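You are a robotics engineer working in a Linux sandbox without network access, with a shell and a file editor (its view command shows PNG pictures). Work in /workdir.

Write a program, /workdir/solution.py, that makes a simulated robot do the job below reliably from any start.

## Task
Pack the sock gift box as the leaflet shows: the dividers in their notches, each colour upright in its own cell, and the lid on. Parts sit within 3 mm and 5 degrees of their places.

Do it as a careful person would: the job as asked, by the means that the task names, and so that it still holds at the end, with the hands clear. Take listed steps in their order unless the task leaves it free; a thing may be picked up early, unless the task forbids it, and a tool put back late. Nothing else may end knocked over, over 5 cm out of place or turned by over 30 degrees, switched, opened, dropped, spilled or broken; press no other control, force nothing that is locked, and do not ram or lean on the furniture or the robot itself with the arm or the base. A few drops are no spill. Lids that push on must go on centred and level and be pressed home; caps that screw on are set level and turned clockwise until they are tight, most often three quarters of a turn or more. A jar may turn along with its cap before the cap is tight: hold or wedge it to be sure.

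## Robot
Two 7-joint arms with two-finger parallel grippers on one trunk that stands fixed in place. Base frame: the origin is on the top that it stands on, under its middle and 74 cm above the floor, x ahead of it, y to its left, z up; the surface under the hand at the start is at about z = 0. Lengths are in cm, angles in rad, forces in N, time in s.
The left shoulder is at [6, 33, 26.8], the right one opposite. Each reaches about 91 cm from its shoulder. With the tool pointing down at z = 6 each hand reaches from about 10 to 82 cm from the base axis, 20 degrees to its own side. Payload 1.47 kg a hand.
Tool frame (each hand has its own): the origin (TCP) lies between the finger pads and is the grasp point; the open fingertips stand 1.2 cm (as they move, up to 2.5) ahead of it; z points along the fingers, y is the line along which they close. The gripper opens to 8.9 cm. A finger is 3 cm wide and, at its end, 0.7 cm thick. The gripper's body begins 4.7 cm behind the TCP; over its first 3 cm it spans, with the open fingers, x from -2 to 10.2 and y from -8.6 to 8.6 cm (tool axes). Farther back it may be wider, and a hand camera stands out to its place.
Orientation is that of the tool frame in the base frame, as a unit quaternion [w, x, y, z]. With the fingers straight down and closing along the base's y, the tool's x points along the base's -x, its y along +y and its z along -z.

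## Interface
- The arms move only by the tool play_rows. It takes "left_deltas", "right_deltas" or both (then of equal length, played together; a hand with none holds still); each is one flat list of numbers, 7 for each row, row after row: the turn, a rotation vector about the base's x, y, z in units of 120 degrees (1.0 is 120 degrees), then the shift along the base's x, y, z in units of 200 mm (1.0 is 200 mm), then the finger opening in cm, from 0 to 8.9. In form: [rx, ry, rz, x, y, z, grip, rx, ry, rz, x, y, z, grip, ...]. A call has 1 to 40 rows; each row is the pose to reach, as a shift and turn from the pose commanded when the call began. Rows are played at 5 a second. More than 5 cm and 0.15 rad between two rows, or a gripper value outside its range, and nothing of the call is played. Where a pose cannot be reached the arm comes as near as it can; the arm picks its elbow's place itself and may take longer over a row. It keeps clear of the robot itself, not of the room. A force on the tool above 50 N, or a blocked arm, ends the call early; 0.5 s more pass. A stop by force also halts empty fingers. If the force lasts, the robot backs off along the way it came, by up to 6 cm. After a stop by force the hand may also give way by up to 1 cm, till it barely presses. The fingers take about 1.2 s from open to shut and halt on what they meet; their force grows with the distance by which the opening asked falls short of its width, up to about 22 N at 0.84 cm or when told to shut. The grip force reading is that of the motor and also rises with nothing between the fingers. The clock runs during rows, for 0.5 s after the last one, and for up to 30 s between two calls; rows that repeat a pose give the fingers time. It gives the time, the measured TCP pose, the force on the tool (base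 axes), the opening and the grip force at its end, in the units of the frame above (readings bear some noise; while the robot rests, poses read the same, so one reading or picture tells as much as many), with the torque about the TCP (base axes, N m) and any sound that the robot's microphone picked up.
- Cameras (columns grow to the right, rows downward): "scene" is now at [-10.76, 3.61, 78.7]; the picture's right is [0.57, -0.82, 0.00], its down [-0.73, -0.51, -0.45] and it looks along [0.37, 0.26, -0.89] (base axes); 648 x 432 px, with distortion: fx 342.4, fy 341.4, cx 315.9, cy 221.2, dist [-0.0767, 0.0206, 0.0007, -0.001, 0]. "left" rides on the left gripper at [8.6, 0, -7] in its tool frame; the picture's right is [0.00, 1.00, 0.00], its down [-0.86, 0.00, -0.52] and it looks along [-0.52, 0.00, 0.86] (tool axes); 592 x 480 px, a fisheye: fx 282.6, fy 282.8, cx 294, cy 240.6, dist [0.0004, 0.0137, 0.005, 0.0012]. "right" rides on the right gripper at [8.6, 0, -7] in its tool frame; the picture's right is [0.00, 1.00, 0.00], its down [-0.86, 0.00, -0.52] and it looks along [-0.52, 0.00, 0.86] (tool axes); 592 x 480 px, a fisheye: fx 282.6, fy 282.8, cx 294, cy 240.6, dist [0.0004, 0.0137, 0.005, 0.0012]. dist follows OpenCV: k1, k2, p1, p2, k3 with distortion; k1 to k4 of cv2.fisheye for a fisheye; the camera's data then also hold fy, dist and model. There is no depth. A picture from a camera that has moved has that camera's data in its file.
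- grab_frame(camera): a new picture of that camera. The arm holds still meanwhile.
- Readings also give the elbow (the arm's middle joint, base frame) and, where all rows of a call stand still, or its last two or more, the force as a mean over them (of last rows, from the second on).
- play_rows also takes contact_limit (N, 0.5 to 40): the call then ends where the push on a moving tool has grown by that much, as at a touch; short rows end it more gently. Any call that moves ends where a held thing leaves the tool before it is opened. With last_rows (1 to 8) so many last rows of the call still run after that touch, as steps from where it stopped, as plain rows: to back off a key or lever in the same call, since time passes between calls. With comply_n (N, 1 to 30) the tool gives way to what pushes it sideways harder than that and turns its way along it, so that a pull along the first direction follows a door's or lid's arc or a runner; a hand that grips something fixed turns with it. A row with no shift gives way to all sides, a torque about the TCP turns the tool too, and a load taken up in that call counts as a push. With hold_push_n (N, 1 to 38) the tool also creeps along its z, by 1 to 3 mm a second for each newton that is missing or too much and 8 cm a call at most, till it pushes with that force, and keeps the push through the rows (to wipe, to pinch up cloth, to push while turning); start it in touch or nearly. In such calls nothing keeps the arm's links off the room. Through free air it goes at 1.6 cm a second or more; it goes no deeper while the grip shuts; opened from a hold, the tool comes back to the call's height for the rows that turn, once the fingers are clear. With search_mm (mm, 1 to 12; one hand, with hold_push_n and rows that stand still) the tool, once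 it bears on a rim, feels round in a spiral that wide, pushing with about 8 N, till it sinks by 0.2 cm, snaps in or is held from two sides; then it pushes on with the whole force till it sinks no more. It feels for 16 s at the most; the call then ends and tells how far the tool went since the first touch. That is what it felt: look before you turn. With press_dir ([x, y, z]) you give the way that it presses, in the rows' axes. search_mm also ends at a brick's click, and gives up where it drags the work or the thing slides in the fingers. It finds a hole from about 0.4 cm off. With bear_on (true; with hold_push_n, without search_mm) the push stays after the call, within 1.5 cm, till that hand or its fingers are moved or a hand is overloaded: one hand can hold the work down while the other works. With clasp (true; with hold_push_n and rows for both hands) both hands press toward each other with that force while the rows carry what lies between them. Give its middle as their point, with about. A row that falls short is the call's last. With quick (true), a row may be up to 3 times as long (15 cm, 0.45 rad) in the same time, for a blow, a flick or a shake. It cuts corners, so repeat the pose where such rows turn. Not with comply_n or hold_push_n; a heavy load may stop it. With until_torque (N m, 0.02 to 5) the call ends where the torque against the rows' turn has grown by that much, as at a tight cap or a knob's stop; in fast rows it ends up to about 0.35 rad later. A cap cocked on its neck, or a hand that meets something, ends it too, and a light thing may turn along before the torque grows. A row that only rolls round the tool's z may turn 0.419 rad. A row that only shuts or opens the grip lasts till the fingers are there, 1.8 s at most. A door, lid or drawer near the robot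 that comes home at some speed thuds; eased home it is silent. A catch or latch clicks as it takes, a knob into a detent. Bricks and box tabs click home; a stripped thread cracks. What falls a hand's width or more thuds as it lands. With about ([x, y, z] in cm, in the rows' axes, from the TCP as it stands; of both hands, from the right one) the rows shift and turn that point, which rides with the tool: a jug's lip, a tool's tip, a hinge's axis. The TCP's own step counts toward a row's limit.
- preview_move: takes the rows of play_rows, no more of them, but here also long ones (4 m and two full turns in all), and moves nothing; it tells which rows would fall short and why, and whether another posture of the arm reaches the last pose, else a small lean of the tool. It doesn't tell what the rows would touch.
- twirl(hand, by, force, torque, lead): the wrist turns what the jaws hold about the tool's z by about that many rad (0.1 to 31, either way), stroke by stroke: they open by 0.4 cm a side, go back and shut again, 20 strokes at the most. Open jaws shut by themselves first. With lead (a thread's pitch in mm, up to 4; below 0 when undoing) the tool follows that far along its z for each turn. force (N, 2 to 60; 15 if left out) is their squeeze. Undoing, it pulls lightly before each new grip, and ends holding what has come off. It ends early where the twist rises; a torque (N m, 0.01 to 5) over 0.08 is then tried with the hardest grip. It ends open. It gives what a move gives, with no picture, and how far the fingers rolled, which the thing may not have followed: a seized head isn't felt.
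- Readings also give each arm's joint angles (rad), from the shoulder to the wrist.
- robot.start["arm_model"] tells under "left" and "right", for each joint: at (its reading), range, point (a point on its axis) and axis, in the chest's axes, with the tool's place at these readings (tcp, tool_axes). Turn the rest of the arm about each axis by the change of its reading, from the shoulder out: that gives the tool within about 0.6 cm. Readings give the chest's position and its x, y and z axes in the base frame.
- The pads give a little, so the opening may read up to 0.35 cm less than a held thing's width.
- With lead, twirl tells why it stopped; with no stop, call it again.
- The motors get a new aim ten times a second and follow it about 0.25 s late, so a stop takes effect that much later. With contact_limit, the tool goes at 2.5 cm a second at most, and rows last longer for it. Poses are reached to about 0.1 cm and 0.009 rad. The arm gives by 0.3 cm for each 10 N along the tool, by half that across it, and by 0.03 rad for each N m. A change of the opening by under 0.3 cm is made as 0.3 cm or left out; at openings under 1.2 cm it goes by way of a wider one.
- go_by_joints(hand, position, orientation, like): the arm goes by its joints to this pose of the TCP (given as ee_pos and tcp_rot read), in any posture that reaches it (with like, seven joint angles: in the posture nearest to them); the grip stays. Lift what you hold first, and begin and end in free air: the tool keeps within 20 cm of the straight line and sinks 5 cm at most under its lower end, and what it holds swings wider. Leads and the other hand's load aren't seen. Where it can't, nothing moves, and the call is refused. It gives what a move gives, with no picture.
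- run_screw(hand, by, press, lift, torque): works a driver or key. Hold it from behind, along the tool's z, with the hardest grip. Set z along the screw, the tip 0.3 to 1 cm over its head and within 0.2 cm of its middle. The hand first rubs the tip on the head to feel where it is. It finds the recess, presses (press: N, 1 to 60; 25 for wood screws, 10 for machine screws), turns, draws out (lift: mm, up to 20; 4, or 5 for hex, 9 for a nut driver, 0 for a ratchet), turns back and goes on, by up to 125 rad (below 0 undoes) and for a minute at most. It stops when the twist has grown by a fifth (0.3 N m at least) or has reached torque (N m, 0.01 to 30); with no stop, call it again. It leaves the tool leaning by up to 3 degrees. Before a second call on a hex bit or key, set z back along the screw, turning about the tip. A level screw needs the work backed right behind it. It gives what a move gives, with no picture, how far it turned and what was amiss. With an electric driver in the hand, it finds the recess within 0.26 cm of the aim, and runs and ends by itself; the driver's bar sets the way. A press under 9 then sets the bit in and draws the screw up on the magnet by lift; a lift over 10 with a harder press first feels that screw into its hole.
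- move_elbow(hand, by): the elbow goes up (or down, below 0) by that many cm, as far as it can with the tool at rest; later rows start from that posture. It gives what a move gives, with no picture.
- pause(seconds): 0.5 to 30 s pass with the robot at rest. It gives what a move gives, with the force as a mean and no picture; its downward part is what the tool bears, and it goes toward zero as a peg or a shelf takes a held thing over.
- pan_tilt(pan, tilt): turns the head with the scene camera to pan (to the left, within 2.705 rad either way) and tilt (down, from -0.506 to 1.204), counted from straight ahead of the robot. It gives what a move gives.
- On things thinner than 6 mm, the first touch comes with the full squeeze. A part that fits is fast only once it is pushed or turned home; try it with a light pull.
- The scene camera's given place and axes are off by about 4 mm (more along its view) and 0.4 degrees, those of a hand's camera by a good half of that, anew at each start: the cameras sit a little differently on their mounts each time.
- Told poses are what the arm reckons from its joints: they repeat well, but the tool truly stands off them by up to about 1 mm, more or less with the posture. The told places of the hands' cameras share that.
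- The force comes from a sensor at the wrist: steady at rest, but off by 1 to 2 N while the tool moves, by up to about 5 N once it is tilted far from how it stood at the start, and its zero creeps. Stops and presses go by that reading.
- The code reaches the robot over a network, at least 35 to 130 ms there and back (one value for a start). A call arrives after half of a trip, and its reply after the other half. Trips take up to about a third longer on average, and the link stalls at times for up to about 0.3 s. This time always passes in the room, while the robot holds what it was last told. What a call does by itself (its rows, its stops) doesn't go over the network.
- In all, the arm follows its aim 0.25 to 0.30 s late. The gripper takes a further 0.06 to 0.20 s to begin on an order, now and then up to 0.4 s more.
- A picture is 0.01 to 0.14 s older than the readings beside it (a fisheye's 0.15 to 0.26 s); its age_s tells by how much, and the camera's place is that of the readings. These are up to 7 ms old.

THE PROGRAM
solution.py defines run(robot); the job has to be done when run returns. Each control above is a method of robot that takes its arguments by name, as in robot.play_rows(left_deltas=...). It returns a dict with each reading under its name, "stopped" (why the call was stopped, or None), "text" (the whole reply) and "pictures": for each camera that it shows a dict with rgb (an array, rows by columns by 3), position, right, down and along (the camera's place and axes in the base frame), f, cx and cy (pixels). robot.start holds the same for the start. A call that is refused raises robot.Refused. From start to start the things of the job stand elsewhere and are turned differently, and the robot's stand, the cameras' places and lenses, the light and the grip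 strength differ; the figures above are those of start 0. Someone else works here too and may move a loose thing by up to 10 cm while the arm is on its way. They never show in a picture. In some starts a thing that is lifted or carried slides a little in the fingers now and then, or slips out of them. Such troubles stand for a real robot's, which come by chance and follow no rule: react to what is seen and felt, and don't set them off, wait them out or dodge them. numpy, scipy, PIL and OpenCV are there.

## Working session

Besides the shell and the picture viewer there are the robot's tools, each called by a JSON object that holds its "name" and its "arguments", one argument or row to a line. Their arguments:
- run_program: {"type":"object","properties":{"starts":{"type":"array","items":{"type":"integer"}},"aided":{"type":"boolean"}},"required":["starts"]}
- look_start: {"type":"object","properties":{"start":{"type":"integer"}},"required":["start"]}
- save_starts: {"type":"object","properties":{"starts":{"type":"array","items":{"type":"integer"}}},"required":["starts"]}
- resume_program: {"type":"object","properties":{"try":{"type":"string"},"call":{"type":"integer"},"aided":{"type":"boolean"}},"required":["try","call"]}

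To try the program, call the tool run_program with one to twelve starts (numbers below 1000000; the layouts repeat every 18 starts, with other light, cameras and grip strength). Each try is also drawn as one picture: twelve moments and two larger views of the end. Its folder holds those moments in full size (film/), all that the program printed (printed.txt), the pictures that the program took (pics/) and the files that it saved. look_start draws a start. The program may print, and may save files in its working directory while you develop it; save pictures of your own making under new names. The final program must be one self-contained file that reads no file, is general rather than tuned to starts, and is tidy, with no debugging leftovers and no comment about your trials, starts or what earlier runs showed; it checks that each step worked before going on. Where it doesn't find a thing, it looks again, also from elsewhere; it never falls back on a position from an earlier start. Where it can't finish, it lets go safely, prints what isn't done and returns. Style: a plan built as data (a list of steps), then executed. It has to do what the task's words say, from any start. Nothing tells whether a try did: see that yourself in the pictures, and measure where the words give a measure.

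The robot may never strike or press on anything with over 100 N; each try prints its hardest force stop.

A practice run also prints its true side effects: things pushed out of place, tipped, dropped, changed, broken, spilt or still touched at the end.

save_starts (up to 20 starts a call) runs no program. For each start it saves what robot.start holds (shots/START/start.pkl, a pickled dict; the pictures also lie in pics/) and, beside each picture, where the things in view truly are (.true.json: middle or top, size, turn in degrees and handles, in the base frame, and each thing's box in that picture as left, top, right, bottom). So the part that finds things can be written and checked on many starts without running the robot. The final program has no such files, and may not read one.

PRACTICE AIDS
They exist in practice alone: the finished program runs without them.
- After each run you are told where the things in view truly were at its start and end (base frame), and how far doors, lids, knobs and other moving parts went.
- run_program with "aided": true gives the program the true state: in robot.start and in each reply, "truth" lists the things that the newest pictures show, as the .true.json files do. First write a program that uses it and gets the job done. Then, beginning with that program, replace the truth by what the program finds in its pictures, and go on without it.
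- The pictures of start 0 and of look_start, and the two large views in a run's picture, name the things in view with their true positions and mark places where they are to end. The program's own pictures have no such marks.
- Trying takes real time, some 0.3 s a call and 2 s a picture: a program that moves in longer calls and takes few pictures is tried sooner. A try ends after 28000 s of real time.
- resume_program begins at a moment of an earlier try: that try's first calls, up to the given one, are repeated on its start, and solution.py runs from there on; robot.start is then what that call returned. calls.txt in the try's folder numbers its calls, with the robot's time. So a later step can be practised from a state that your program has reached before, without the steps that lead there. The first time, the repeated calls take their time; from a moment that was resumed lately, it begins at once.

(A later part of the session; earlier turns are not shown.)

```bash
cd /workdir && cat src/c_parts.py
```

```text
# --------------------------------------------------------------- the parts (cm)
# Each part's frame lies in the middle of its underside, x along its length. The box's y points away from the robot.
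# A shape is (half length, half width, rounding, height); a solid is a pose with a shape.

PITCH, FLOOR, SHOULDER, RIM = 5.8, 0.4, 3.0, 4.4    # cell spacing; heights of the floor, the red wall and the liner
BOX_SHAPE, SLOT_SHAPE = (12.25, 6.45, 0, RIM), (5, 1.7, 0, 1.7)    # a slot is the rack's piece round one divider
HALF_TURNS = [flat(0, 0), flat(0, 0, 0, np.pi)]
LEANS = (0, 0.26, -0.26)
SLIDES = [(0, 0, down, 0, tilt, 0) for down in (0, 0.45) for tilt in (0, 0.09, -0.09, 0.2, -0.2)]    # in the tool's frame

COLOURS = ("red", "orange", "yellow", "green", "white", "blue", "pink", "purple")    # back row, then front row, from the left

# Colours relative to the table: middle and spread of View.tone.
TONES = {
    "red": ((0.85, -0.23, -0.45), (0.28, 0.16, 0.9)),
    "orange": ((0.43, 0.5, -0.1), (0.16, 0.22, 0.8)),
    "yellow": ((-0.06, 0.8, 0.0), (0.11, 0.3, 0.8)),
    "green": ((-0.72, 0.22, -0.3), (0.3, 0.25, 1.0)),
    "white": ((-0.21, -0.18, 0.5), (0.1, 0.11, 0.7)),
    "blue": ((-0.52, -0.72, -0.3), (0.25, 0.3, 1.0)),
    "pink": ((0.24, -0.39, 0.25), (0.18, 0.16, 0.8)),
    "purple": ((0.12, -0.84, -0.35), (0.22, 0.28, 1.0)),
    "liner": ((0.03, 0.4, 0.45), (0.14, 0.2, 0.45)),
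    "floor": ((0.92, -0.13, -0.15), (0.25, 0.18, 0.8)),
    "ribbon": ((0.02, 0.6, 0.4), (0.11, 0.24, 0.5)),
    "card": ((-0.16, -0.1, 0.6), (0.1, 0.13, 0.6)),
    "paper": ((-0.06, 0.11, 0.35), (0.08, 0.08, 0.5)),
}

RIM_OUTLINE = np.concatenate(
    [strip([c - 2.3, s * 5.85, RIM], [c + 2.3, s * 5.85, RIM], 0.4) for s in (1, -1) for c in (-8.7, -2.9, 2.9, 8.7)] +
    [strip([s * 11.65, c - 2.3, RIM], [s * 11.65, c + 2.3, RIM], 0.4) for s in (1, -1) for c in (-2.9, 2.9)])


def clearance(points, solids):
    """Distance of each point from the nearest solid, negative inside it."""
    distance = np.full(points.shape[:-1], np.inf)
    for T, (half_u, half_v, rounding, height) in solids:
        u, v, w = np.moveaxis(place(inverse(T), points), -1, 0)
        beside = off_rectangle(u, v, half_u, half_v) - rounding
        distance = np.minimum(distance, off_rectangle(np.maximum(beside + 50, 0), w - height / 2, 50, height / 2))
    return distance


def nearest_colour(tone):
    """Which of the rolls' colours a tone is. Sheen may wash a colour out towards white."""
    hues, washed = np.array([TONES[name][0][:2] for name in COLOURS]), np.linspace(-0.2, 0.4, 7)[:, None, None]
    return COLOURS[np.linalg.norm(hues + washed * (TONES["white"][0][:2] - hues) - tone[:2], axis=-1).min(0).argmin()]


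def lies(T):
    return tilt_of(T) > 0.9


def level_change(T, x):
    return T @ flat(x[0], x[1], 0, x[2])


def arc(radius, z, start, end):
    """Points on a level arc between two angles in degrees."""
    return np.array([(radius * np.cos(a), radius * np.sin(a), z) for a in np.radians(np.linspace(start, end, 7))])


def in_sight(view, points, solids):
    """Which of the points those solids do not hide."""
    rays = points + np.geomspace(0.01, 0.8, 24)[:, None, None] * (view.position() - points)
    return clearance(rays, solids).min(0) > 0.1


class Box:
    """The box, measured by its liner's rim and by the dividers among its `contents`."""

    def __init__(self):
        self.pose, self.contents = None, []

    def solid(self):
        return self.pose, BOX_SHAPE

    def walls(self):
        return ([(self.pose @ flat(0, s * 6.05), (12.25, 0.4, 0, RIM)) for s in (1, -1)] +
                [(self.pose @ flat(s * 11.85, 0), (0.4, 6.45, 0, RIM)) for s in (1, -1)])

    def holds(self, T):
        return clearance(raised(T, 1)[None, :3, 3], [self.solid()])[0] < 0

    def refine(self, view, guess, covers=()):
        """Its pose near the guess, or None. `covers` are solids that may hide some of it."""
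        tops = [place(part.seat, part.top) for part in self.contents if isinstance(part, Divider)]
        covers = [*covers, *(solid for part in self.contents for solid in part.covers(guess @ part.seat))]
        outline = np.concatenate([RIM_OUTLINE, *tops])
        outline = outline[in_sight(view, place(guess, outline[:, 0]), covers)]
        rim = Evidence(view, view.rgb[..., 1], lambda x: (place(level_change(guess, x), outline) + x[3] * Z, view.camera()))
        kinds, best, most = [crosswise(outline), ~crosswise(outline)], None, 50
        for shift in sorted(level_grid(0, 0.9, (0, 0), (1.8, 1.8)).reshape(-1, 3), key=np.linalg.norm):
            x = fit([rim], [1, 1, 0.1, 0.03 if view.eye.mount.any() else 0.5], (10, 7, 4, 2, 2), [*shift, 0])
            hits = rim.hits(x)
            support = min(hits[kind].sum() / max(rim.inside[kind].sum(), 30) for kind in kinds)
            if hits.sum() > most and support > 0.4:
                best, most = level_change(guess, x), hits.sum() + 3
                note("    box [%.2f]" % support, x[:2])
                if support > 0.8:
                    break
        return best

    def find(self, view, covers=()):
        def pattern(u, v):
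            d = off_rectangle(u, v, 11.65, 5.85)
            return share(np.abs(d) < 0.4) - share(np.abs(d - 1.6) < 0.4), 0.3 * (share(d < -1) - share(np.abs(d - 2.5) < 0.5))

        gold = view.like("liner") * view.rgb[..., 1]
        layers = thin_lines(view, gold, RIM, 0.4), view.from_above(view.like("floor"), RIM, 0.4)
        guess, score = search(layers, [[1]], pattern, 16.5, 0.4, np.radians(np.arange(-180, 0, 2.5)))
        return self.refine(view, guess, covers) if score > 0.2 else None

    def see(self, view, covers=()):
        """Its pose in that view, even if it has been moved, or None."""
        found = None if self.pose is None else self.refine(view, self.pose, covers)
        return self.find(view, covers) if found is None else found


class Part:
    """Something to pack. `seat` is its place in the box, `pose` where it is, if that is known, else `near` may tell about where.

    Each kind gives its shape, its `width` between the fingers, the openings to take it and to `release` it,
    its heights over the seat to `carry` it and for the last look (`approach`), the `turns` that leave it the same,
    the `pushes` (N) that seat it and the `nudges` to try where it does not go in. Its `grips` for the way to its seat,
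    and the left hand's `lying_grips`, are (cost, tool pose in its own frame); with `end_grip` the right hand takes it over."""

    turns, lying_grips, relay_grips, carry, contrast, tolerance = HALF_TURNS, (), (), 7.4, 0.5, 0.22

    def __init__(self, name, seat):
        self.name, self.seat, self.pose, self.near = name, seat, None, None

    def lose(self, near):
        self.pose, self.near = None, near[:3, 3]

    def fallen(self, T):
        """Whether in that pose it has to be set up again before it can go to its seat."""
        return lies(T)

    def passed_on(self, T):
        """Whether from that pose it may have to go from hand to hand."""
        return lies(T)

    def covers(self, T):
        """The solids with which, in that pose, it hides the box."""
        return []

    def entry(self, grip, troubles=0):
        """The poses over its seat through which it goes in."""
        return [flat(0, 0, RIM + 0.4 - self.seat[2, 3])]

    def at_grip(self, view, guess):
        """Its pose between the open fingers, or None if it is not there."""
        return guess

    def seated(self, views, seat):
        """Its pose near its seat, or None."""
        return self.refine(views[0], seat)

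    def confirmed(self, views, guesses):
        """Its pose near one of the guesses if two views agree on it, which shows that the height is right; else None."""
        for guess in guesses:
            found = [T for T in (self.refine(view, guess) for view in views) if T is not None]
            for A, B in itertools.combinations(found, 2):
                if apart(A, B)[0] < 0.5:
                    return A
        return None

    def showing(self, view, others):
        """Where its colour shows: one image for the points `inside` and one for those `outside`."""
        return [view.like(self.colour)] * 2

    def facing(self, poses, eye):
        """The poses mirrored so that the eye lies on the positive side of each axis."""
        signs = np.sign(np.einsum("nij,ni->nj", poses[:, :3, :3], eye - poses[:, :3, 3]) + 1e-9)
        return poses * np.column_stack([signs, np.ones(len(poses))])[:, None]

    def contrast_in(self, view, images, poses):
        """How well a view bears out each pose of its middle: seen `facing`, one of the sets of points `inside`
        shows its colour and none of the sets `outside` does."""
        faced = self.facing(poses, view.position())
        return np.subtract(*(np.max([view.at(image, place_all(faced, points)).mean(1) for points in sets], 0)
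                             for image, sets in zip(images, (self.inside, self.outside))))

    def intrusion(self, poses, others):
        """How badly each pose of its middle runs into other solids or the table."""
        core = place_all(poses, self.core)
        return (clearance(core, others) < 0.1).mean(1) + np.maximum(0, -core[..., 2].min(1))

    def seek(self, views, site, free, others):
        """Its pose, however it may lie, from several views of a site, or None. It is where a map is `free` and `others` are not.
        It may be hidden in a `few` of the views."""
        fields = [[cv2.GaussianBlur(image, (0, 0), 0.8) for image in self.showing(view, others)] for view in views]
        few = max(0, len(views) - 3) * 2 // 3
        room = np.array([level_grid(z, 0.25, site[:2], (20, 20)) for z in np.arange(0.2, 13, 0.4)])
        shown = np.sort([view.at(images[0], room) for view, images in zip(views, fields)], 0)[few] > 0.4
        points, rarity = room[shown], 1 / uniform_filter(np.float32(shown), (9, 15, 15))[shown]
        rarity *= on_map(free, points) & (clearance(points, others) > 0.3)
        if np.count_nonzero(rarity) < 30:
            return None

        def contrasts(poses):
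            return np.array([self.contrast_in(view, images, poses) for view, images in zip(views, fields)])

        def score(poses):
            return np.sort(contrasts(poses), 0)[few:].mean(0) - self.intrusion(poses, others) + 0.05 * np.abs(poses[:, 2, 2])

        chance, count = np.random.default_rng(0), 12000
        first, second = chance.choice(points, (2, 20 * count), p=rarity / rarity.sum())
        close = np.argsort(np.linalg.norm(second - first, axis=1) > 2 * np.abs(self.inside[0]).max(), kind="stable")[:count]
        first, (dx, dy, dz) = first[close], (second - first)[close].T
        angles = np.column_stack([np.arctan2(dy, dx), -np.arctan2(dz, np.hypot(dx, dy)) * chance.random(count),
                                  chance.uniform(-np.pi, np.pi, count)])
        poses = np.tile(np.eye(4), (count, 1, 1))
        poses[:, :3, :3] = Rotation.from_euler("ZYX", angles).as_matrix()
        poses[:, :3, 3] = first - np.einsum("nij,nj->ni", poses[:, :3, :3], chance.choice(self.inside[0], count))
        middle, contrast = evolve(score, poses)
        note("    seek %.2f" % contrast, len(points), contrasts(middle[None])[:, 0])
        clearest = [views[k] for k in np.argsort(contrasts(middle[None])[:, 0])[few:]]
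        return self.settled(clearest, middle) if contrast > self.contrast else None

    def in_hand(self, views, guess, tool):
        """Its pose between the fingers, where it may have slid since it was taken, or None."""
        found, support = align(self.edges, views, guess, tool, [0.5, 0.03, 0.5, 0, 0.1, 0.005], SLIDES)
        note("    support %.2f" % support)
        return found if support > 0.4 else None


class Divider(Part):
    HEIGHT, RACK_FLOOR = 3.8, 1.2
    width, opening, release, carry, approach, pushes, contrast, tolerance = 0.3, 2.2, 2.0, 9, 4.8, (4, 7), 0.55, 0.28
    nudges = [(0.1, 0.1), (-0.1, -0.1), (0.1, -0.1), (-0.1, 0.1)]

    def __init__(self, name, seat, length):
        super().__init__(name, seat)
        self.length, self.shape = length, (length / 2, 0.15, 0, self.HEIGHT)
        self.top = np.concatenate([strip([c - 2.4, 0, self.HEIGHT], [c + 2.4, 0, self.HEIGHT], 0.3, 0.25)
                                   for c in np.arange(3 - length / 2, length / 2 - 2, PITCH)])
        # A short one is held off its middle, where it crosses the long one.
        offsets = {0: 0.2, -2: 0, 2: 0.5, -4: 0.5, 4: 0.8} if length > 3 * PITCH else {2.9: 0, 3.7: 0.3, -2.9: 1, -3.7: 1.2}
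        self.grips = [(cost, tool_down(offset, 0, 4.2, 0, lean)) for offset, cost in offsets.items() for lean in LEANS]
        self.grips += [(cost + 3, tool_down(offset, 0, 5.2)) for offset, cost in offsets.items()]
        self.lying_grips = self.edge_grips({0: 0, -0.36: 1, -0.18: 2}, (0, 0.3, 0.6))
        self.relay_grips = [(0, tool_down(1.2 - length / 2, 0, 4.2))]
        self.end_grip = tool_down(-length / 2, 0, self.HEIGHT / 2, np.pi, -np.pi / 2)
        half, along = length / 2, np.linspace(0.3 - length / 2, length / 2 - 0.3, 12)
        self.core = lattice(along[::3], [0], (-1.5, 1.5))
        top, face = lattice(np.linspace(0.3 - half, half - 0.3, 30), [0], [1.9]), lattice(along, [0.15], (-1.6, 0, 1.6))
        self.inside = [np.vstack([top, face[::7]]), face]    # the face of an upright one lies in shade
        self.outside = [lattice(along, [-0.45], [2.2]), lattice(along, [0.45], [-2.2]),
                        *(lattice([end, 1.03 * end], [0], (0, 1.9)) for end in (half + 0.4, -half - 0.4))]

    def edge_grips(self, offsets, leans):
        """One that lies flat is taken by its edges."""
        return [(cost, pose((offset * self.length, 0, 1.9), (roll, 0, 0)) @ backed(tool_down(0, 0, 0, 0, lean), 2.2))
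                for offset, cost in offsets.items() for roll in (np.pi / 2, -np.pi / 2) for lean in leans]

    def any_grips(self, T):
        """Grips that only serve to lift it out of a bad place."""
        offsets = {0: 0, 0.18: 0.5, -0.18: 0.5, 0.36: 0.5, -0.36: 0.5}
        if lies(T):
            return self.edge_grips(offsets, (0, 0.3, -0.3, 0.6, -0.6))
        return [(cost, tool_down(offset * self.length, 0, z)) for offset, cost in offsets.items() for z in (4.2, 5.2)]

    def passed_on(self, T):
        return tilt_of(T) > 0.1

    def entry(self, grip, troubles=0):
        """One end goes in first, aslant, and leans on the red wall, which leaves the other end room.
        That is the end farther from the grip, unless this has failed twice."""
        side = (-1 if grip[0, 3] > 0 else 1) * (-1) ** (troubles // 2)
        corner = flat(side * self.length / 2, 0)
        return [corner @ pose((side * x, 0, z), (0, side * tilt, 0)) @ inverse(corner) for x, z, tilt in (
            (-0.27, 4.4, 0.14), (-0.27, 1.6, 0.14), (0.26, 1.6, 0.14), (0.45, 2.2, 0), (0.35, 2.2, 0))]

    @staticmethod
    def card(view):
        return view.like("card") * np.clip(view.rgb[..., 2] * 1.5 - 1.8, 0, 1)

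    def showing(self, view, others):
        """The other dividers' top edges do not speak for it, and nothing of them speaks against it."""
        card = self.card(view)
        tops, bodies = np.zeros((2, *card.shape), np.uint8)
        for T, (half, _, _, height) in others:
            if height == self.HEIGHT:
                top, foot = (np.int32(view.project(place(T, lattice(np.linspace(-half, half, 9), [0], [z]))).round()) for z in (height, 0))
                cv2.polylines(tops, [top], False, 1, 9)
                cv2.fillPoly(bodies, [np.vstack([top, foot[::-1]])], 1)
        return np.where(tops, cv2.morphologyEx(card, cv2.MORPH_OPEN, np.ones((9, 9))), card), np.where(tops | bodies, 0, card)

    def settled(self, views, middle):
        """Its pose from that of its middle. If its face is in shade, it stands upright; if it lies, its slots tell which edge is the top."""
        def slots(T):
            points = lattice((-PITCH, 0, PITCH), [0], (2.6, 3, 3.4)) if self.length > 3 * PITCH else lattice([0], [0], (0.4, 0.8, 1.2))
            return min(np.mean([view.at(view.rgb[..., 2], place(T, points + x * X)) for view in views]) for x in np.arange(-0.4, 0.5, 0.1))

        both = [backed(middle @ pose(turn=(roll, 0, 0)), self.HEIGHT / 2) for roll in (0, np.pi)]
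        face_on = [unit(place(inverse(middle), view.position()))[1] ** 2 for view in views]
        lit = np.average([view.at(self.card(view), place(middle, self.inside[1])).mean() for view in views], weights=face_on) > 0.6
        leans = lit and tilt_of(min(both, key=tilt_of)) > 0.25
        guess = min(both, key=slots if lit and lies(min(both, key=tilt_of)) else tilt_of)
        if not leans:
            guess = self.rolled(guess, -np.arctan(guess[2, 1] / guess[2, 2]), self.HEIGHT)
        spread = [0.5, 0.5, 0.5, 0.1 * leans, 0.1, 0.1]
        found, support = max((align(self.edges, views, guess, backed(guess, -self.HEIGHT), spread, reach=reach) for reach in (3, 9)),
                             key=lambda result: result[1])
        note("    support %.2f" % support, lit)
        found = found if support > 0.5 else guess
        return self.rolled(found, np.arctan(found[2, 2] / found[2, 1]), self.HEIGHT / 2) if abs(found[2, 2]) < 0.17 else found

    @staticmethod
    def rolled(T, angle, height):
        """The pose turned round its length, at that height."""
        return backed(backed(T, -height) @ pose(turn=(angle, 0, 0)), height)

    def edges(self, view, T):
        """The top edge without the long one's notches, and the edges that bound it in this view."""
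        eye, h, half = place(inverse(T), view.position()), self.HEIGHT, self.length / 2
        side = 0.15 * np.sign(eye[1])
        outline = [self.top]
        if abs(eye[1]) > 3:
            outline.append(edge([-half, side, 0], [half, side, 0], -Z, 0.25))
        for s in (1, -1):
            y, z = (-side, 0) if s * eye[0] > half else (side, h)
            outline.append(edge([s * half, -0.08, z], [s * half, 0.08, z], s * X, 0.019))
            if abs(eye[1]) > 3:
                outline.append(edge([s * half, y, 0.2], [s * half, y, h - 0.3], s * X, 0.25))
        return np.concatenate(outline), 2 * (view.rgb[..., 2] / 2) ** 1.75

    def refine(self, view, guess, least=0.3):
        """Its pose near the guess, at that height and tilt, or None."""
        def top(view, T):
            outline, field = self.edges(view, T)
            return outline[(outline[:, 0, 2] == self.HEIGHT) | (np.abs(outline[:, 0, 1]) < 0.1)], view.rgb[..., 1]

        starts = lattice((0, 0.9, -0.9), *[[0]] * 4, (0, 0.06, -0.06))
        found, support = align(top, [view], guess, guess, [1, 0.5, 0, 0, 0, 0.05], starts)
        note("    top %.2f" % support)
        return found if support > least else None

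    def seated(self, views, seat):
        """The notches hide its ends, so only its top is measured."""
        found, support = align(lambda view, T: (self.top, view.rgb[..., 2]), views, seat, seat, [0, 0.1, 0.3, 0, 0.05, 0.01], SLIDES[:3])
        note("    support %.2f" % support)
        return found if support > 0.4 else None

    def find(self, view, free):
        """A divider of this length that stands in the rack."""
        def pattern(u, v):
            on, beside = np.exp(-(v / 0.3) ** 2), np.abs(np.abs(v) - 1.2) < 0.25
            along, beyond = np.abs(u) < self.length / 2, np.abs(np.abs(u) - self.length / 2 - 1.7) < 1.3
            return [share(on * along) - 0.7 * share(beside & along) - 0.9 * share(on * beyond)]

        lines = thin_lines(view, view.rgb[..., 2], self.RACK_FLOOR + self.HEIGHT, 0.33)
        guess, score = search([lines], free, pattern, self.length / 2 + 3.2, 0.33, np.radians(np.arange(-180, 0, 50 / self.length)))
        return self.refine(view, raised(guess, self.RACK_FLOOR), 0.55) if score > 0.35 else None


class Roll(Part):
    """A sock roll. It is told by its colour and measured by the spiral on its top."""

    RADIUS, HEIGHT = 2.4, 6.2
    TOP = np.array([p for p in level_grid(HEIGHT, 0.16, (0, 0), (2, 2)).reshape(-1, 3) if np.hypot(p[0], p[1]) < 1.75])
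    SPIRAL = np.exp(1j * (2 * np.pi * np.hypot(TOP[:, 0], TOP[:, 1]) / 0.59 - np.arctan2(TOP[:, 1], TOP[:, 0])))
    shape, width, opening, release, approach, pushes = (0, 0, RADIUS, HEIGHT), 4.8, 7.2, 5.7, 7.0, (5,)
    nudges = [(0.3, 0), (-0.3, 0), (0, 0.3), (0, -0.3)]
    turns, contrast = [flat(0, 0, 0, angle) for angle in np.radians(np.arange(0, 360, 15))], 0.56
    grips = [(0, tool_down(0, 0, 6.5, 0, lean)) for lean in LEANS]
    relay_grips = [(cost, tool_down(-0.7 * np.sin(lean), 0, z, 0, lean))
                   for z, cost in ((5, 0), (6.7, 1)) for lean in (0, 0.35, -0.35, 0.7, -0.7)]
    lying_grips = [(0, tool_down(-0.7, 0, 2, 0, np.pi / 2))]
    aside_grips = [(z - 3.1 + 2 * (back - 0.7), backed(tool_down(0, 0, z, 0, side * lean), back))
                   for z, back, lean, side in lattice((3.1, 4.4), (0.7, 1.5), (0.8, 1.2, np.pi / 2), (1, -1))]
    end_grip = tool_down(0, 0, 6.5)
    core = lattice([0], [0], (-2, 0, 2))
    END = np.vstack([arc(2, 3.1, 0, 309), arc(2, 3.1, 26, 335), arc(1.1, 3.1, 0, 309)])
    SIDE = np.vstack([arc(2.35, z, -62, 62) for z in (2.7, 2, 1.3, -1.4, -2.05, -2.7)])
    BAND = np.vstack([arc(2.5, z, -50, 50) for z in (-0.55, 0.45)])
    AROUND = np.vstack([arc(2.8, 3.3, 90, 270), arc(2.8, -3.3, -90, 90), lattice([0], (2.8, -2.8), (-2.5, -1.5, 1.5, 2.5))])
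    inside = [np.vstack([END, SIDE])]

    def __init__(self, colour, seat):
        super().__init__(f"{colour} roll", seat)
        self.colour, self.top_relief = colour, None

    def fallen(self, T):
        return tilt_of(T) > 0.1 or T[2, 3] > 1

    def covers(self, T):
        return [(T, self.shape)]

    def lying(self, middle, heading):
        return flat(*middle, self.RADIUS, heading) @ backed(pose(turn=(0, np.pi / 2, 0)), self.HEIGHT / 2)

    def showing(self, view, others):
        """Where its cloth shows, which pales when seen aslant, and where paper does."""
        return np.maximum(view.like(self.colour), view.like(self.colour, 0.68)), view.like("paper")

    def contrast_in(self, view, images, poses):
        """Its end and its side count as much as they face the eye, and less is asked of them when they hardly do."""
        poses = self.facing(poses, view.position())
        x, y, z = np.einsum("nij,ni->jn", poses[:, :3, :3], view.position() - poses[:, :3, 3])
        poses = poses @ changed(np.eye(4), np.eye(4), np.outer(np.arctan2(y, x), [0, 0, 0, 0, 0, 1]))
        cloth, paper = (lambda points, image=image: view.at(image, place_all(poses, points)).mean(1) for image in images)
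        end_on, side_on = np.sin(np.arctan2(np.maximum(z - 3.1, 0), np.hypot(x, y))), np.cos(np.arctan2(z, np.hypot(x, y)))
        end, side = (cloth(points) - np.clip(0.7 * on - 0.25, 0, 0.35) for points, on in ((self.END, end_on), (self.SIDE, side_on)))
        band = 0.9 * (paper(self.BAND) - 0.3) - 0.8 * cloth(self.BAND)
        return 1.55 * end_on * end + side_on * (1.75 * side + band) - cloth(self.AROUND)

    def intrusion(self, poses, others):
        lowest = poses[:, 2, 3] - 3.1 * np.abs(poses[:, 2, 2]) - 2.2 * np.hypot(poses[:, 0, 2], poses[:, 1, 2])
        room = clearance(place_all(poses, 0.4 * self.core), others).min(1) - 2.2
        return -0.3 * (np.minimum(room, 0) + np.minimum(lowest, 0))

    def settled(self, views, middle):
        """Its pose from that of its middle, with its y level."""
        axis = middle[:3, 2] * np.sign(middle[2, 2])
        heading = np.arctan2(axis[1], axis[0])
        found = flat(*middle[:3, 3], heading) @ backed(pose(turn=(0, np.arccos(min(axis[2], 1)), 0)), self.HEIGHT / 2)
        return self.lying(middle[:2, 3], heading) if middle[2, 3] < 2.8 and tilt_of(found) > 1.2 else found

    def spiral_match(self, view, poses):
        seen = view.at(view.relief, place_all(poses, self.TOP))
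        seen -= seen.mean(1, keepdims=True)
        return np.abs(seen @ self.SPIRAL) / np.sqrt(len(self.SPIRAL) / 2 * (seen ** 2 + 1e-5).sum(1))

    def refine(self, view, guess):
        """Its pose near the guess, at that height and tilt, or None."""
        found, score = sweep(lambda poses: self.spiral_match(view, poses), guess, guess,
                             (2.4, 2.4, 0, 0, 0, 0), (0.12, 0.12, 1, 1, 1, 1))
        tone = np.median(view.at(view.tone, place(found, self.TOP)), 0)
        colour = nearest_colour(tone)
        note("    spiral", round(score, 2), colour, tone)
        return found if score > 0.5 and colour == self.colour else None

    def find(self, view, free):
        """Where its colour shows as a disc."""
        def pattern(u, v):
            return [share(np.hypot(u, v) < 2.1) - share(np.abs(np.hypot(u, v) - 3.3) < 0.5)]

        guess, score = search([view.from_above(view.like(self.colour), self.HEIGHT, 0.25)], free, pattern, 4, 0.25, [0])
        if score < 0.3:
            return None
        return self.refine(view, guess) if view.on_hand else guess

    def at_grip(self, view, guess):
        """Of a lying one, the camera sees one end; the spiral tells whether that is its top."""
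        if lies(guess):
            away, facing = sorted((guess, guess @ pose((0, 0, self.HEIGHT), (0, np.pi, 0))),
                                  key=lambda T: T[:3, 2] @ (view.position() - T[:3, 3]))
            return away if self.refine(view, facing) is None else facing
        found = self.refine(view, guess)
        self.top_relief = None if found is None else view.at(view.relief, place(found, self.TOP))
        return found

    def in_hand(self, views, guess, tool):
        """Matches its top with the picture from before it was taken, and its side with where the paper band runs."""
        view, eye = views[0], place(inverse(guess), views[0].position())
        bearing = np.degrees(np.arctan2(eye[1], eye[0]))
        side = np.vstack([arc(self.RADIUS, 3.02 + z, bearing - 34, bearing + 34) for z in np.linspace(-1.6, 1.6, 27)])
        paper = np.clip(0.5 + (0.85 - np.abs(side[:, 2] - 3.02)) / 0.3, 0, 1)

        def match(poses):
            return (likeness(view.at(view.relief, place_all(poses, self.TOP))[..., None], self.top_relief) +
                    likeness(detrend(view.at(view.tone, place_all(poses, side))[..., :2], axis=1), paper)) / 2

        sight = pose(place(guess, self.HEIGHT * Z))
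        across = unit(np.cross(tool[:3, 1], sight[:3, 3] - view.position()))
        sight[:3, :3] = np.column_stack([across, tool[:3, 1], np.cross(across, tool[:3, 1])])
        found, score = sweep(match, guess, sight, (1.2, 0, 1.05, 0, 0.24, 0), (0.1, 1, 0.15, 1, 0.03, 1))
        note("    match", round(score, 2))
        return found if score > 0.55 else None


class Lid(Part):
    """The clear lid. It is measured by its ribbon and held by its bow."""

    TOP, colour = 4.4, "ribbon"
    shape, width, opening, release, approach, pushes = (12.2, 6.4, 0, TOP), 4.0, 7.0, 6.5, 4.4, (4, 10)
    nudges = [(0.2, 0), (-0.2, 0), (0, 0.2), (0, -0.2)]
    grips = [(3 * abs(turn), tool_down(0, 0, 6.9, np.pi / 2 + turn)) for turn in (0, 0.6, -0.6, 1.2, -1.2)]
    core = lattice((-10, 10), (-5, 5), [0])
    inside = [np.vstack([lattice((-11.6, -9, -6, -3.5, 3.5, 6, 9, 11.6), (-0.3, 0.3), [0]), lattice((-0.3, 0.3), (-5.8, -3.5, 3.5, 5.8), [0])])]
    outside = [np.vstack([lattice((-11.6, -8, -4, 4, 8, 11.6), (-1, 1), [0]), lattice((-1, 1), (-5.8, -4, 4, 5.8), [0])])]

    def covers(self, T):
        return [(T, (12.3, 0.7, 0, self.TOP)), (T, (0.7, 6.5, 0, self.TOP)), (raised(T, self.TOP), (0, 0, 2.2, 3))]

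    def settled(self, views, middle):
        """Its pose from that of its ribbon's crossing."""
        guess = backed(min((middle @ pose(turn=(roll, 0, 0)) for roll in (0, np.pi)), key=tilt_of), self.TOP)
        found, support = align(self.edges, views, guess, guess, [0.5, 0.5, 0.5, 0.1, 0.1, 0.1])
        return found if support > 0.45 else None

    def edges(self, view, T):
        z = self.TOP
        outline = [piece for s in (1, -1) for piece in (
            strip([s * 3.2, 0, z], [s * 11.8, 0, z], 1.2), edge([s * 12.25, -0.45, z], [s * 12.25, 0.45, z], s * X, 0.08),
            strip([0, s * 2.8, z], [0, s * 6.1, z], 1.2, 0.2), edge([-0.45, s * 6.45, z], [0.45, s * 6.45, z], s * Y, 0.08))]
        return np.concatenate(outline), view.rgb[..., 1] - view.rgb[..., 2]

    def refine(self, view, guess):
        """Its pose near the guess, at that height and tilt, or None."""
        found, support = align(self.edges, [view], guess, guess, [1, 1, 0.03, 0, 0, 0.1], lattice(*[(0, 0.9, -0.9)] * 2, *[[0]] * 4))
        return found if support > 0.45 else None

    def find(self, view, free):
        def pattern(u, v):
            d = np.minimum(off_rectangle(u, v, 12, 0), off_rectangle(u, v, 0, 6.2))
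            away = np.hypot(u, v) > 3.5
            return [0.8 * share(d < 0.55) + 0.2 * share(np.hypot(u, v) < 1.8) - share(away & (np.abs(d - 1.5) < 0.4))]

        gold = view.from_above(view.like(self.colour), self.TOP, 0.4)
        guess, score = search([gold], free, pattern, 14.5, 0.4, np.radians(np.arange(-180, 0, 3)))
        return self.refine(view, guess) if score > 0.3 else None
```

```bash
cd /workdir && cat src/d_arm.py; sed -n 1,330p src/e_pack.py
```

```text
# ------------------------------------------------------------------ the arms


class Trouble(Exception):
    """Something did not go as planned; the step looks afresh and tries again."""


class Arm:
    """One arm. It moves in polar coordinates round its own base, so that the wrist never has to wind past its stop.

    `reach` is the range of the wrist's distance from the base, `twist` the middle of the range of the hand's
    heading, counted from the direction in which the arm points. It rests at the polar place `rest`, in the posture `rest_joints`."""

    def __init__(self, robot, name, reach, twist, rest, rest_joints):
        self.robot, self.name, self.reach, self.twist = robot, name, reach, twist
        self.base = np.add(robot.start["arm_model"][name]["point"][0], robot.start["chest position"])[:2]
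        self.rest = self.from_polar([*rest, twist, 0, 0])
        self.eye = Eye()
        self.tool, self.holding, self.held_width = None, None, 0
        self.read(robot.start)
        self.aim, self.opening, self.rest_joints = self.tool, WIDE, rest_joints

    def read(self, reply):
        """Takes in the readings after a move, and checks that what the hand held is still there."""
        w, x, y, z = reply[self.name + "_tcp_rot"]
        before, self.tool = self.tool, pose(reply[self.name + "_ee_pos"], Rotation.from_quat([x, y, z, w]).as_rotvec())
        self.width, self.joints = reply[self.name + "_grip_width"], reply[self.name + "_joint angles"]
        just_lost = self.holding and "left the tool" in (reply["stopped"] or "")
        if just_lost or self.holding and self.width < self.held_width / 2:
            lost, self.holding, self.aim = self.holding, None, self.tool
            lost.lose(self.tool if just_lost else before)
            note("SLIP", lost.name, self.name, self.tool[:3, 3])
            raise Trouble(f"the {lost.name} slipped from the fingers")

    def polar(self, tool):
        """Distance, direction, height, heading from that direction, and lean about two axes."""
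        dx, dy = tool[:2, 3] - self.base
        direction = np.arctan2(dy, dx)
        turn = tool @ inverse(tool_down(0, 0, 0))
        heading = np.arctan2(turn[1, 0] - turn[0, 1], turn[0, 0] + turn[1, 1])
        lean = turn_of(flat(0, 0, 0, -heading) @ turn)[:2]
        return np.array([np.hypot(dx, dy), direction, tool[2, 3], self.twist + wrap(heading - direction - self.twist), *lean])

    def from_polar(self, p):
        x, y = self.base + p[0] * np.array([np.cos(p[1]), np.sin(p[1])])
        return flat(x, y, p[2], p[1] + p[3]) @ pose(turn=(p[4], p[5], 0)) @ tool_down(0, 0, 0)

    def above(self, point, height, twist):
        """The pose over a point, or as near to it as the arm reaches with ease."""
        distance, direction = self.polar(tool_down(*point))[:2]
        distance = np.clip(distance, self.reach[0] + 7, self.reach[1] - 7)
        return self.from_polar([distance, direction, height, self.twist + twist, 0, 0])

    def strain(self, tool):
        """How awkward a pose is for the arm: 0 if easy, infinite if out of reach."""
        distance = np.linalg.norm(place(tool, -WRIST * Z)[:2] - self.base)
        spare = min(distance - self.reach[0], self.reach[1] - distance)
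        wound = abs(self.polar(tool)[3] - self.twist)
        if spare < 0 or wound > 2.9:
            return np.inf
        return max(0, 1 - spare / 3) + max(0, wound - 2.2)

    def path(self, targets, step, turn):
        """Poses from the present aim through the targets, at most `step` cm and `turn` rad apart."""
        poses, a = [], self.polar(self.aim)
        for b in map(self.polar, targets):
            d = b - a
            length = np.linalg.norm([d[0], d[1] * max(a[0], b[0]), d[2]])
            angle = np.hypot(d[1] + d[3], np.hypot(d[4], d[5])) + abs(d[1] + d[3]) * np.hypot(d[4], d[5]) / 4
            count = int(np.ceil(max(length / step, angle / turn, 1)))
            poses += [self.from_polar(a + d * k / count) for k in range(1, count + 1)]
            a = b
        return poses

    def rows(self, poses):
        values = [[*turn_of(T @ inverse(self.aim)) / np.radians(120), *(T[:3, 3] - self.aim[:3, 3]) / 20, self.opening]
                  for T in poses]
        return {self.name + "_deltas": np.ravel(values).tolist()}

    def reaches(self, *targets):
        """Whether the robot itself reckons that it can pass through these poses."""
        reply = self.robot.preview_move(**self.rows(self.path(targets, 25, 0.9)))
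        return "fall short" not in reply["text"]

    def move(self, *targets, step=3.5, touch=None):
        """Moves through the targets and comes to rest; with `touch` (N) only until it meets something.
        Tells whether it arrived."""
        poses = self.path(targets, step, 0.12)
        poses += poses[-1:] * 2
        while poses:
            count = 40 if all(apart(T, self.aim)[1] < 2.8 for T in poses[:40]) else 23
            batch, poses = poses[:count], poses[count:]
            reply = self.robot.play_rows(**self.rows(batch), **({"contact_limit": touch} if touch else {}))
            self.read(reply)
            if reply["stopped"] or any("out of reach" in key for key in reply):
                row = min(batch, key=lambda T: apart(T, self.tool)[0])
                on_line = touch and apart(row, self.tool)[0] < 0.5
                self.aim = raised(row, self.tool[2, 3] - row[2, 3]) if on_line else self.tool
                return False
            self.aim = batch[-1]
        if len(targets) > 1:
            self.aim = between(self.aim, self.tool, 0.25 if apart(self.aim, self.tool)[0] < 0.22 else 0.8)
        return True

    def over(self, target, height):
        """The way to a pose: up to that height, across, and down."""
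        return [raised(T, max(0, height - T[2, 3])) for T in (self.aim, target)] + [target]

    def travel(self, target, height=CLEAR):
        if not self.move(*self.over(target, height)):
            raise Trouble(f"the {self.name} arm was stopped on its way")

    def feel_way(self, *targets):
        if not self.move(*targets, step=0.5, touch=5):
            raise Trouble(f"the {self.name} hand met something")

    def wipe(self, target, push):
        """Moves to the target while it pushes down with that force (N)."""
        self.read(self.robot.play_rows(**self.rows(self.path([self.aim] * 5 + [target] * 2, 0.5, 0.12)), hold_push_n=push))
        self.aim = self.tool

    def set_opening(self, opening):
        self.opening, self.holding = opening, None
        self.move(self.aim)

    def grip(self, part, width):
        self.set_opening(0)
        found = self.width
        if abs(found - width) > max(0.2, 0.08 * width):
            self.let_go(found + 1.5)
            raise Trouble(f"the grip on the {part.name} was {found} cm wide")
        self.holding, self.held_width = part, found

    def let_go(self, opening):
        """Eases the grip first, since a light thing can follow one finger through the first stroke."""
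        self.set_opening(min(self.width + 0.4, WIDE))
        self.set_opening(min(opening, WIDE))

    def rise(self, height):
        if self.aim[2, 3] < height:
            self.move(raised(self.aim, height - self.aim[2, 3]), step=1.5)

    def take_posture(self, target, joints):
        x, y, z, w = Rotation.from_matrix(target[:3, :3]).as_quat().tolist()
        self.read(self.robot.go_by_joints(hand=self.name, position=target[:3, 3].tolist(), orientation=[w, x, y, z], like=joints))
        self.aim = target if apart(target, self.tool)[0] < 0.3 else self.tool

    def rests(self):
        return apart(self.aim, self.rest)[0] < 1

    def go_to_rest(self):
        """Out of the way, by its joints if the hand is level or cannot go straight. The elbow drifts as the arm works,
        so it also takes its first posture again."""
        if not self.rests() and (tilt_of(self.aim) < 2 or not self.move(*self.over(self.rest, CLEAR))):
            self.rise(33)
        if np.abs(np.subtract(self.joints, self.rest_joints)).max() > 0.3:
            self.take_posture(self.rest, self.rest_joints)

    def look(self):
        picture = self.robot.grab_frame(camera=self.name)["pictures"][self.name]
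        return View(picture, self.eye, [place(self.tool, piece) for piece in finger_pieces(self.width)])


# ------------------------------------------------------------------- packing

LOOKOUTS = [tool_down(24, 54, 21), tool_down(24, 56, 21, np.pi / 2), tool_down(34, 50, 21), tool_down(30, 25, 21)]
SITES = [np.array([28, y, 0]) for y in (30, 52, 5, -20)]    # from over these, the hands see the whole work area
# How the hands stand to pass a part: the right one level, the left one over its fingertips with the camera turned away.
EXCHANGE = {"right": tool_down(29.5, 19.5, 23.5, -2, -np.pi / 2), "left": tool_down(29.5, 19.5, 23.5, -2)}


class Way:
    """How a part is to be moved: by which arm, with which grip, and where to (`spot`, or else its seat), turned how.

    `finish` is what is done with it once it is lifted. From then on, `source` is the tool's pose at that moment, `held` the part's pose in the tool's frame
    at that moment, and `seen` that pose as it was last seen."""

    def __init__(self, cost, arm, grip, turn, spot, finish):
        self.cost, self.arm, self.grip, self.turn, self.spot, self.finish = cost, arm, grip, turn, spot, finish
        self.source, self.held, self.seen, self.troubles = None, None, None, 0

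    def begin(self, source, held):
        self.source, self.held, self.seen = source, held, held
        return self


class Packer:
    def __init__(self, robot, parts):
        self.robot, self.parts, self.box, self.eye, self.way = robot, parts, Box(), Eye(), None
        # The left arm works with its wrist turned over, which lets it reach close in.
        self.left = Arm(robot, "left", (13, 49), np.radians(-25), (30, np.radians(80), 22), [0.2, -0.4, -1.3, 2.15, 2.7, -1.15, 0.1])
        self.right = Arm(robot, "right", (24, 69), -np.pi, (32, np.radians(-15), 28), [-0.26, -0.3, 0, 2.2, 0, 1.3, 0])
        self.arms = self.left, self.right
        self.backdrop, self.rack, self.failed_poses = np.full(GROUND.shape[:2], np.inf), [], []
        self.fixtures = [(flat(*arm.base), (0, 0, 6, 40)) for arm in self.arms] + [(flat(0, 0), (0, 0, 4, 80))]

    # Getting ready

    def get_ready(self):
        """Brings both arms into their working postures, clear of the scene camera's sight."""
        for arm in self.arms:
            arm.rise(33)
        self.right.take_posture(self.right.rest, self.right.rest_joints)
        self.left.take_posture(tool_down(12, 68, 33), [-1.4, -0.3, 0, 2.2, 0, 1.3, 1.7])
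        self.left.take_posture(self.left.rest, self.left.rest_joints)
        for arm in self.arms:
            arm.rest_joints = arm.joints
        self.robot.pan_tilt(pan=0.4, tilt=1.1)

    def find_box(self):
        self.survey()
        for lookout in reversed(LOOKOUTS):
            if self.box.pose is not None:
                return
            self.left.travel(lookout)
            self.box.pose = self.box.find(self.left.look())
        raise Trouble("the box was not found")

    def calibrate(self, arm):
        """Looks at the box from four sides, and finds the seat of the camera that makes the pictures agree."""
        self.make_way(arm)
        views = []
        for height, twist in (22, 0), (13, -1.4), (13, 0), (13, 1.4):
            arm.travel(arm.above(self.box.pose[:3, 3], height, twist), 13)
            views.append(arm.look())
            self.see_box(views[-1])
        rims = [Evidence(view, view.rgb[..., 1],
                         lambda x, view=view: (place(level_change(self.box.pose, x), RIM_OUTLINE), view.camera(x[3:])))
                for view in views]
        for shift in lattice((0, 0.5, -0.5), (0, 0.5, -0.5)):
            x = fit(rims, [1, 1, 0.1, 0.3, 0.3, 0.3, 0.005, 0.005, 0.005], (13, 9, 6, 4, 2, 2), [0, 0, 0, *shift, 0, 0, 0, 0])
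            note("calibrated", arm.name, x * 10, [(int(e.hits(x).sum()), int(e.inside.sum())) for e in rims])
            if all(rim.hits(x).sum() > 0.7 * rim.inside.sum() for rim in rims):
                arm.eye.mount, self.box.pose = x[3:], level_change(self.box.pose, x)
                note.eyes(self)
                return
        raise Trouble(f"the {arm.name} camera's pictures of the box do not agree")

    def calibrate_head(self):
        """Finds the seat of the scene camera that shows the box where the hands have measured it, if it shows the box at all."""
        view = self.look_from_head()
        seen = self.box.see(view)
        if seen is None or apart(seen, self.box.pose)[0] > 3:
            return
        rim = Evidence(view, view.rgb[..., 1], lambda x: (place(self.box.pose, RIM_OUTLINE), view.camera(x)))
        shift = (self.box.pose - seen)[:3, 3] @ view.told[:3, :3]
        self.eye.mount = fit([rim], [0.5, 0.5, 0.5, 0.007, 0.007, 0.007], (4, 3, 2, 2), [*shift, 0, 0, 0])
        note("calibrated head", shift, self.eye.mount, rim.hits(self.eye.mount).mean())
        note.eyes(self)

    def make_way(self, working=None):
        for arm in self.arms:
            if arm is not working:
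                arm.go_to_rest()

    # Looking

    def loose(self):
        return [part for part in self.parts if part not in self.box.contents]

    def standing(self, but=None):
        """The solids of the loose parts whose poses are known."""
        return [(part.pose, part.shape) for part in self.loose() if part is not but and part.pose is not None]

    def others(self, part):
        """The solids of all else that is known, the box apart."""
        return self.fixtures + self.standing(part) + [(self.box.pose @ other.seat, other.shape) for other in self.box.contents]

    def find_standing(self, part, view):
        """The part's pose if it stands as it should outside the box, or None."""
        alike = [(other.pose, other.shape) for other in self.loose()
                 if other is not part and other.pose is not None and not isinstance(other, Roll)]
        return part.find(view, (clearance(GROUND + 2 * Z, self.fixtures + [self.box.solid()] + alike) > 1) & (self.backdrop > 0))

    def see_box(self, view, covers=()):
        found = self.box.see(view, covers)
        if found is None:
            self.survey()
            raise Trouble("the box is not in sight")
        if apart(found, self.box.pose)[0] > 1.5: note("BOX MOVED", self.box.pose[:2, 3], found[:2, 3])
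        self.box.pose = found

    def look_from_head(self):
        self.make_way()
        return View(self.robot.grab_frame(camera="scene")["pictures"]["scene"], self.eye)

    def survey(self):
        """Notes roughly where the box, the lid and the loose rolls are now."""
        view = self.look_from_head()
        box = self.box.see(view)
        if box is not None and (self.box.pose is None or apart(box, self.box.pose)[0] > 1.5):
            if self.box.pose is not None: note("BOX MOVED (scene)", self.box.pose[:2, 3], box[:2, 3])
            self.box.pose = box
        for part in reversed(self.loose()) if self.box.pose is not None else ():
            unsuited = isinstance(part, Divider) or part.pose is not None and (part.fallen(part.pose) or self.box.holds(part.pose))
            found = None if unsuited else self.find_standing(part, view)
            if found is not None and (part.pose is None or apart(found, part.pose)[0] > 2):
                if part.pose is not None: note("MOVED (scene)", part.name, part.pose[:2, 3], found[:2, 3])
                part.pose = found
        return view

    def map_backdrop(self):
        """Notes how far each place is from the big things that stand beyond the work, such as the leaflet and cartons."""
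        view = self.survey()
        tone = view.at(cv2.GaussianBlur(view.tone, (0, 0), 1.5), GROUND)
        covered = ((np.abs(tone[..., :2]).max(-1) > 0.07) | (tone[..., 2] > 0.2)) & (GROUND[..., 0] > 42)
        covered &= in_sight(view, GROUND.reshape(-1, 3), self.standing()).reshape(covered.shape)
        covered = cv2.morphologyEx(np.uint8(covered), cv2.MORPH_OPEN, np.ones((5, 9)))
        self.backdrop = cv2.distanceTransform(1 - covered, cv2.DIST_L2, 3) - cv2.distanceTransform(covered, cv2.DIST_L2, 3)
        note.backdrop(self)

    def look_over(self, part, view):
        """Looks for the part where it should stand. Dividers look alike, so all loose ones are told apart afresh."""
        kin = [other for other in self.loose() if isinstance(part, Divider) and isinstance(other, Divider) and other is not part]
        for other in kin:
            other.pose = None if other.pose is None else other.refine(view, other.pose, 0.55)
        for other in sorted(kin + [part], key=lambda other: -other.shape[0]):
            if other.pose is None:
                other.pose = self.find_standing(other, view)
                if isinstance(other, Divider) and other.pose is not None and clearance(other.pose[None, :3, 3], self.rack)[0] > 0:
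                    self.rack.append((raised(other.pose, -other.pose[2, 3]), SLOT_SHAPE))

    def face(self, site, heading, height=21):
        """A picture of a site, taken in about that heading by whichever hand gets there easily, or None."""
        options = [(self.cost(arm, tool, 0, self.fixtures) + back / 5 + abs(turn) + 0.5 * arm.rests(), arm, tool)
                   for arm in self.arms for turn in (0, 0.5, -0.5) for back in (0, 7, 14)
                   for tool in [flat(*site[:2], 0, heading + turn) @ tool_down(-back, 0, height)]]
        for cost, arm, tool in sorted(options, key=lambda option: option[0]):
            if cost < 6:
                self.make_way(arm)
                arm.opening = 0
                if arm.reaches(*arm.over(tool, height)):
                    arm.travel(tool, height)
                    return arm.look()
        return None

    def seek(self, part, site):
        """Looks round a site for the part, however it may lie. Unless it is seen to stand as it should,
        a second round follows, about where it seems to be."""
        views, guesses = [], [self.box.pose @ other.seat for other in self.loose() if other.shape == part.shape]
        others = self.others(part) + self.box.walls()
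        for headings in (0, -2.1, 2.1), (1, 3.1, -1):
            fresh = [view for view in (self.face(site, heading) for heading in headings) if view]
            views += fresh
            if not isinstance(part, Divider):
                guesses = [T for T in (self.find_standing(part, view) for view in fresh) if T is not None] + guesses
                found = part.confirmed(views, guesses)
                if found is not None and clearance(place(found, [3 * Z]), others)[0] > part.shape[2] - 0.2:
                    part.pose = found
                    note.seek(self, part, views, site)
                    return
            found = part.seek(views, site, self.backdrop > 2, others) if len(views) > 1 else None
            if found is not None:
                part.pose, site = found, found[:3, 3]
            note.seek(self, part, views, site)

    def locate(self, part):
        """Finds the part: where it was lost, else where such parts stand, else anywhere."""
        if isinstance(part, Divider) and part.pose is not None and lies(part.pose):
            part.lose(part.pose)
        if part.pose is None and part.near is not None:
            self.seek(part, part.near)
        elif part.pose is not None and not isinstance(part, Divider):
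            self.survey()
        if part.pose is None and not isinstance(part, Divider):
            self.survey()
        for lookout in LOOKOUTS:
            if part.pose is None:
                self.make_way(self.left)
                self.left.travel(lookout)
                self.look_over(part, self.left.look())
        for site in SITES:
            if part.pose is None:
                self.seek(part, site)
        part.near = None
        if part.pose is None:
            raise Trouble(f"the {part.name} was not found")

    def prefer_standing(self, part):
        """If a divider has fallen against a like one that still stands, that one goes first."""
        if isinstance(part, Divider) and lies(part.pose):
            fallen, core = part.pose, place(backed(part.pose, -part.HEIGHT / 2), part.core)
            for other in self.loose():
                if other.shape == part.shape and other.pose is not None and not lies(other.pose):
                    if clearance(core, [(other.pose, other.shape)]).min() < 4 and core[:, 2].mean() < other.pose[2, 3] + 3:
                        part.pose, other.pose = other.pose, fallen
                        return

    def post_watcher(self, part):
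        """The right hand's camera watches a divider from the side, since the left one sees it only edge on."""
        x, y = (self.box.pose @ part.seat)[:2, 3]
        post = tool_down(x + 7, y - 21.5, 16, np.pi)
        if isinstance(part, Divider) and apart(post, self.right.aim)[0] > 2:
            self.right.opening = 0
            self.right.move(*self.right.over(post, CLEAR))

    def views_of_seat(self, arm, part):
        """Pictures of the part's seat, the first by that arm, all brought to agree on where the box is."""
        views = [arm.look()]
        self.see_box(views[0], part.covers(arm.tool @ self.way.seen if arm.holding else self.box.pose @ part.seat))
        if isinstance(part, Divider):
            self.post_watcher(part)
            views.append(self.right.look())
            box = self.box.refine(views[1], self.box.pose)
            if box is not None:
                views[1].told = self.box.pose @ inverse(box) @ views[1].told
        return views

    def sits(self, part):
        """Whether a part that was let go over its seat sits there."""
        seat = self.box.pose @ part.seat
        if part.near is None or np.linalg.norm(part.near[:2] - seat[:2, 3]) > 5:
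            return False
        arm = min(self.arms, key=lambda arm: apart(arm.aim, seat)[0])
        if np.linalg.norm((arm.aim - seat)[:2, 3]) > 8:
            arm = self.left
            self.make_way(arm)
            arm.travel(arm.above(seat[:3, 3], 16, 0), 19)
        views = self.views_of_seat(arm, part)
        seat = self.box.pose @ part.seat
        found = part.seated(views, seat)
        note.check(part, seat, found)
        return found is not None and apart(found, seat)[0] < part.tolerance and apart(found, seat)[1] < 0.06

    # Choosing a way

    def arms_for(self, part):
        return self.arms if isinstance(part, Roll) else [self.left]

    def solids(self, part):
        """What the hand has to keep clear of while it moves that part."""
        table = flat(0, 0, -10.5), (200, 200, 0, 10)
        return self.others(part) + self.rack + [table] + ([self.box.solid()] if isinstance(part, Roll) else self.box.walls())

    def cost(self, arm, tool, opening, solids):
        """How awkward and tight a pose is, and whether it has led to trouble before."""
        strain = arm.strain(tool)
        if strain == np.inf:
            return strain
        body, fingers = place(tool, HAND_BODY), place(tool, np.vstack(finger_pieces(opening)))
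        gap, room = clearance(fingers, solids).min(), clearance(body, solids).min()
        if min(gap, room) < 0:
            return np.inf
        room = min(room, clearance(body, self.fixtures).min() - 1.5)
        backdrop = on_map(self.backdrop, np.vstack([body, fingers])).min()
        failures = sum(apart(tool, T)[0] < 3 for T in self.failed_poses if turned_alike(tool, T))
        return strain + 3 * max(0, 0.8 - gap) + 0.3 * max(0, 3 - room) + max(0, 4 - backdrop) ** 2 / 4 + 3 * failures

    def goal(self, part, way):
        return (self.box.pose @ part.seat if way.spot is None else way.spot) @ way.turn

    def opening_for(self, part, start):
        if isinstance(part, Divider) and lies(start):
            return part.HEIGHT + 1.2
        return part.release if self.box.holds(start) and not part.fallen(start) else part.opening

    def ways(self, part, arm, grips, start, spot):
        """All ways for that arm from a start to a spot, or else to the seat."""
        solids, goal = self.solids(part), self.box.pose @ part.seat if spot is None else spot

        def holds(T, grip, opening, entry=()):
            for turn in part.turns:
                tool = T @ turn @ grip
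                cost = max(self.cost(arm, each, opening, solids) for each in [tool] + [T @ turn @ step @ grip for step in entry])
                if cost < np.inf:
                    yield cost + 2 * (np.pi - tilt_of(tool)), arm.polar(tool)[3], turn

        for cost, grip in grips:
            picks = holds(start, grip, self.opening_for(part, start))
            puts = holds(goal, grip, part.release, part.entry(grip)[1:3] if spot is None else ())
            for (cost_1, twist_1, turn_1), (cost_2, twist_2, turn_2) in itertools.product(picks, puts):
                yield Way(cost + cost_1 + cost_2 + 0.1 * abs(twist_1 - twist_2), arm, turn_1 @ grip, turn_2 @ turn_1.T,
                          spot, self.put_in if spot is None else self.relay)

    def best_way(self, part, start, spot=None, grips=None):
        """The easiest way that the robot itself reckons it can go, or None. Ways like one that it cannot go come later."""
        ways = []
        for arm in self.arms_for(part):
            upright = part.grips if spot is None else part.relay_grips
            lying = part.lying_grips if arm is self.left else ()
            ways += self.ways(part, arm, grips or (lying if lies(start) else upright), start, spot)
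        for _ in range(30):
            if not ways:
                break
            best = min(ways, key=lambda way: way.cost)
            arm, goal = best.arm, self.goal(part, best)
            pick, put = start @ best.grip, goal @ best.grip
            entry = [goal @ T @ best.grip for T in part.entry(best.grip)] if spot is None else []
            takes = arm.reaches(*arm.over(pick, CLEAR))
            if takes and arm.reaches(*arm.over(pick, CLEAR), raised(pick, 8), raised(put, 8), *entry, put):
                note(part.name, arm.name, "cost %.1f" % best.cost, "relay" if spot is not None else "", "after %d" % _ if _ else "")
```

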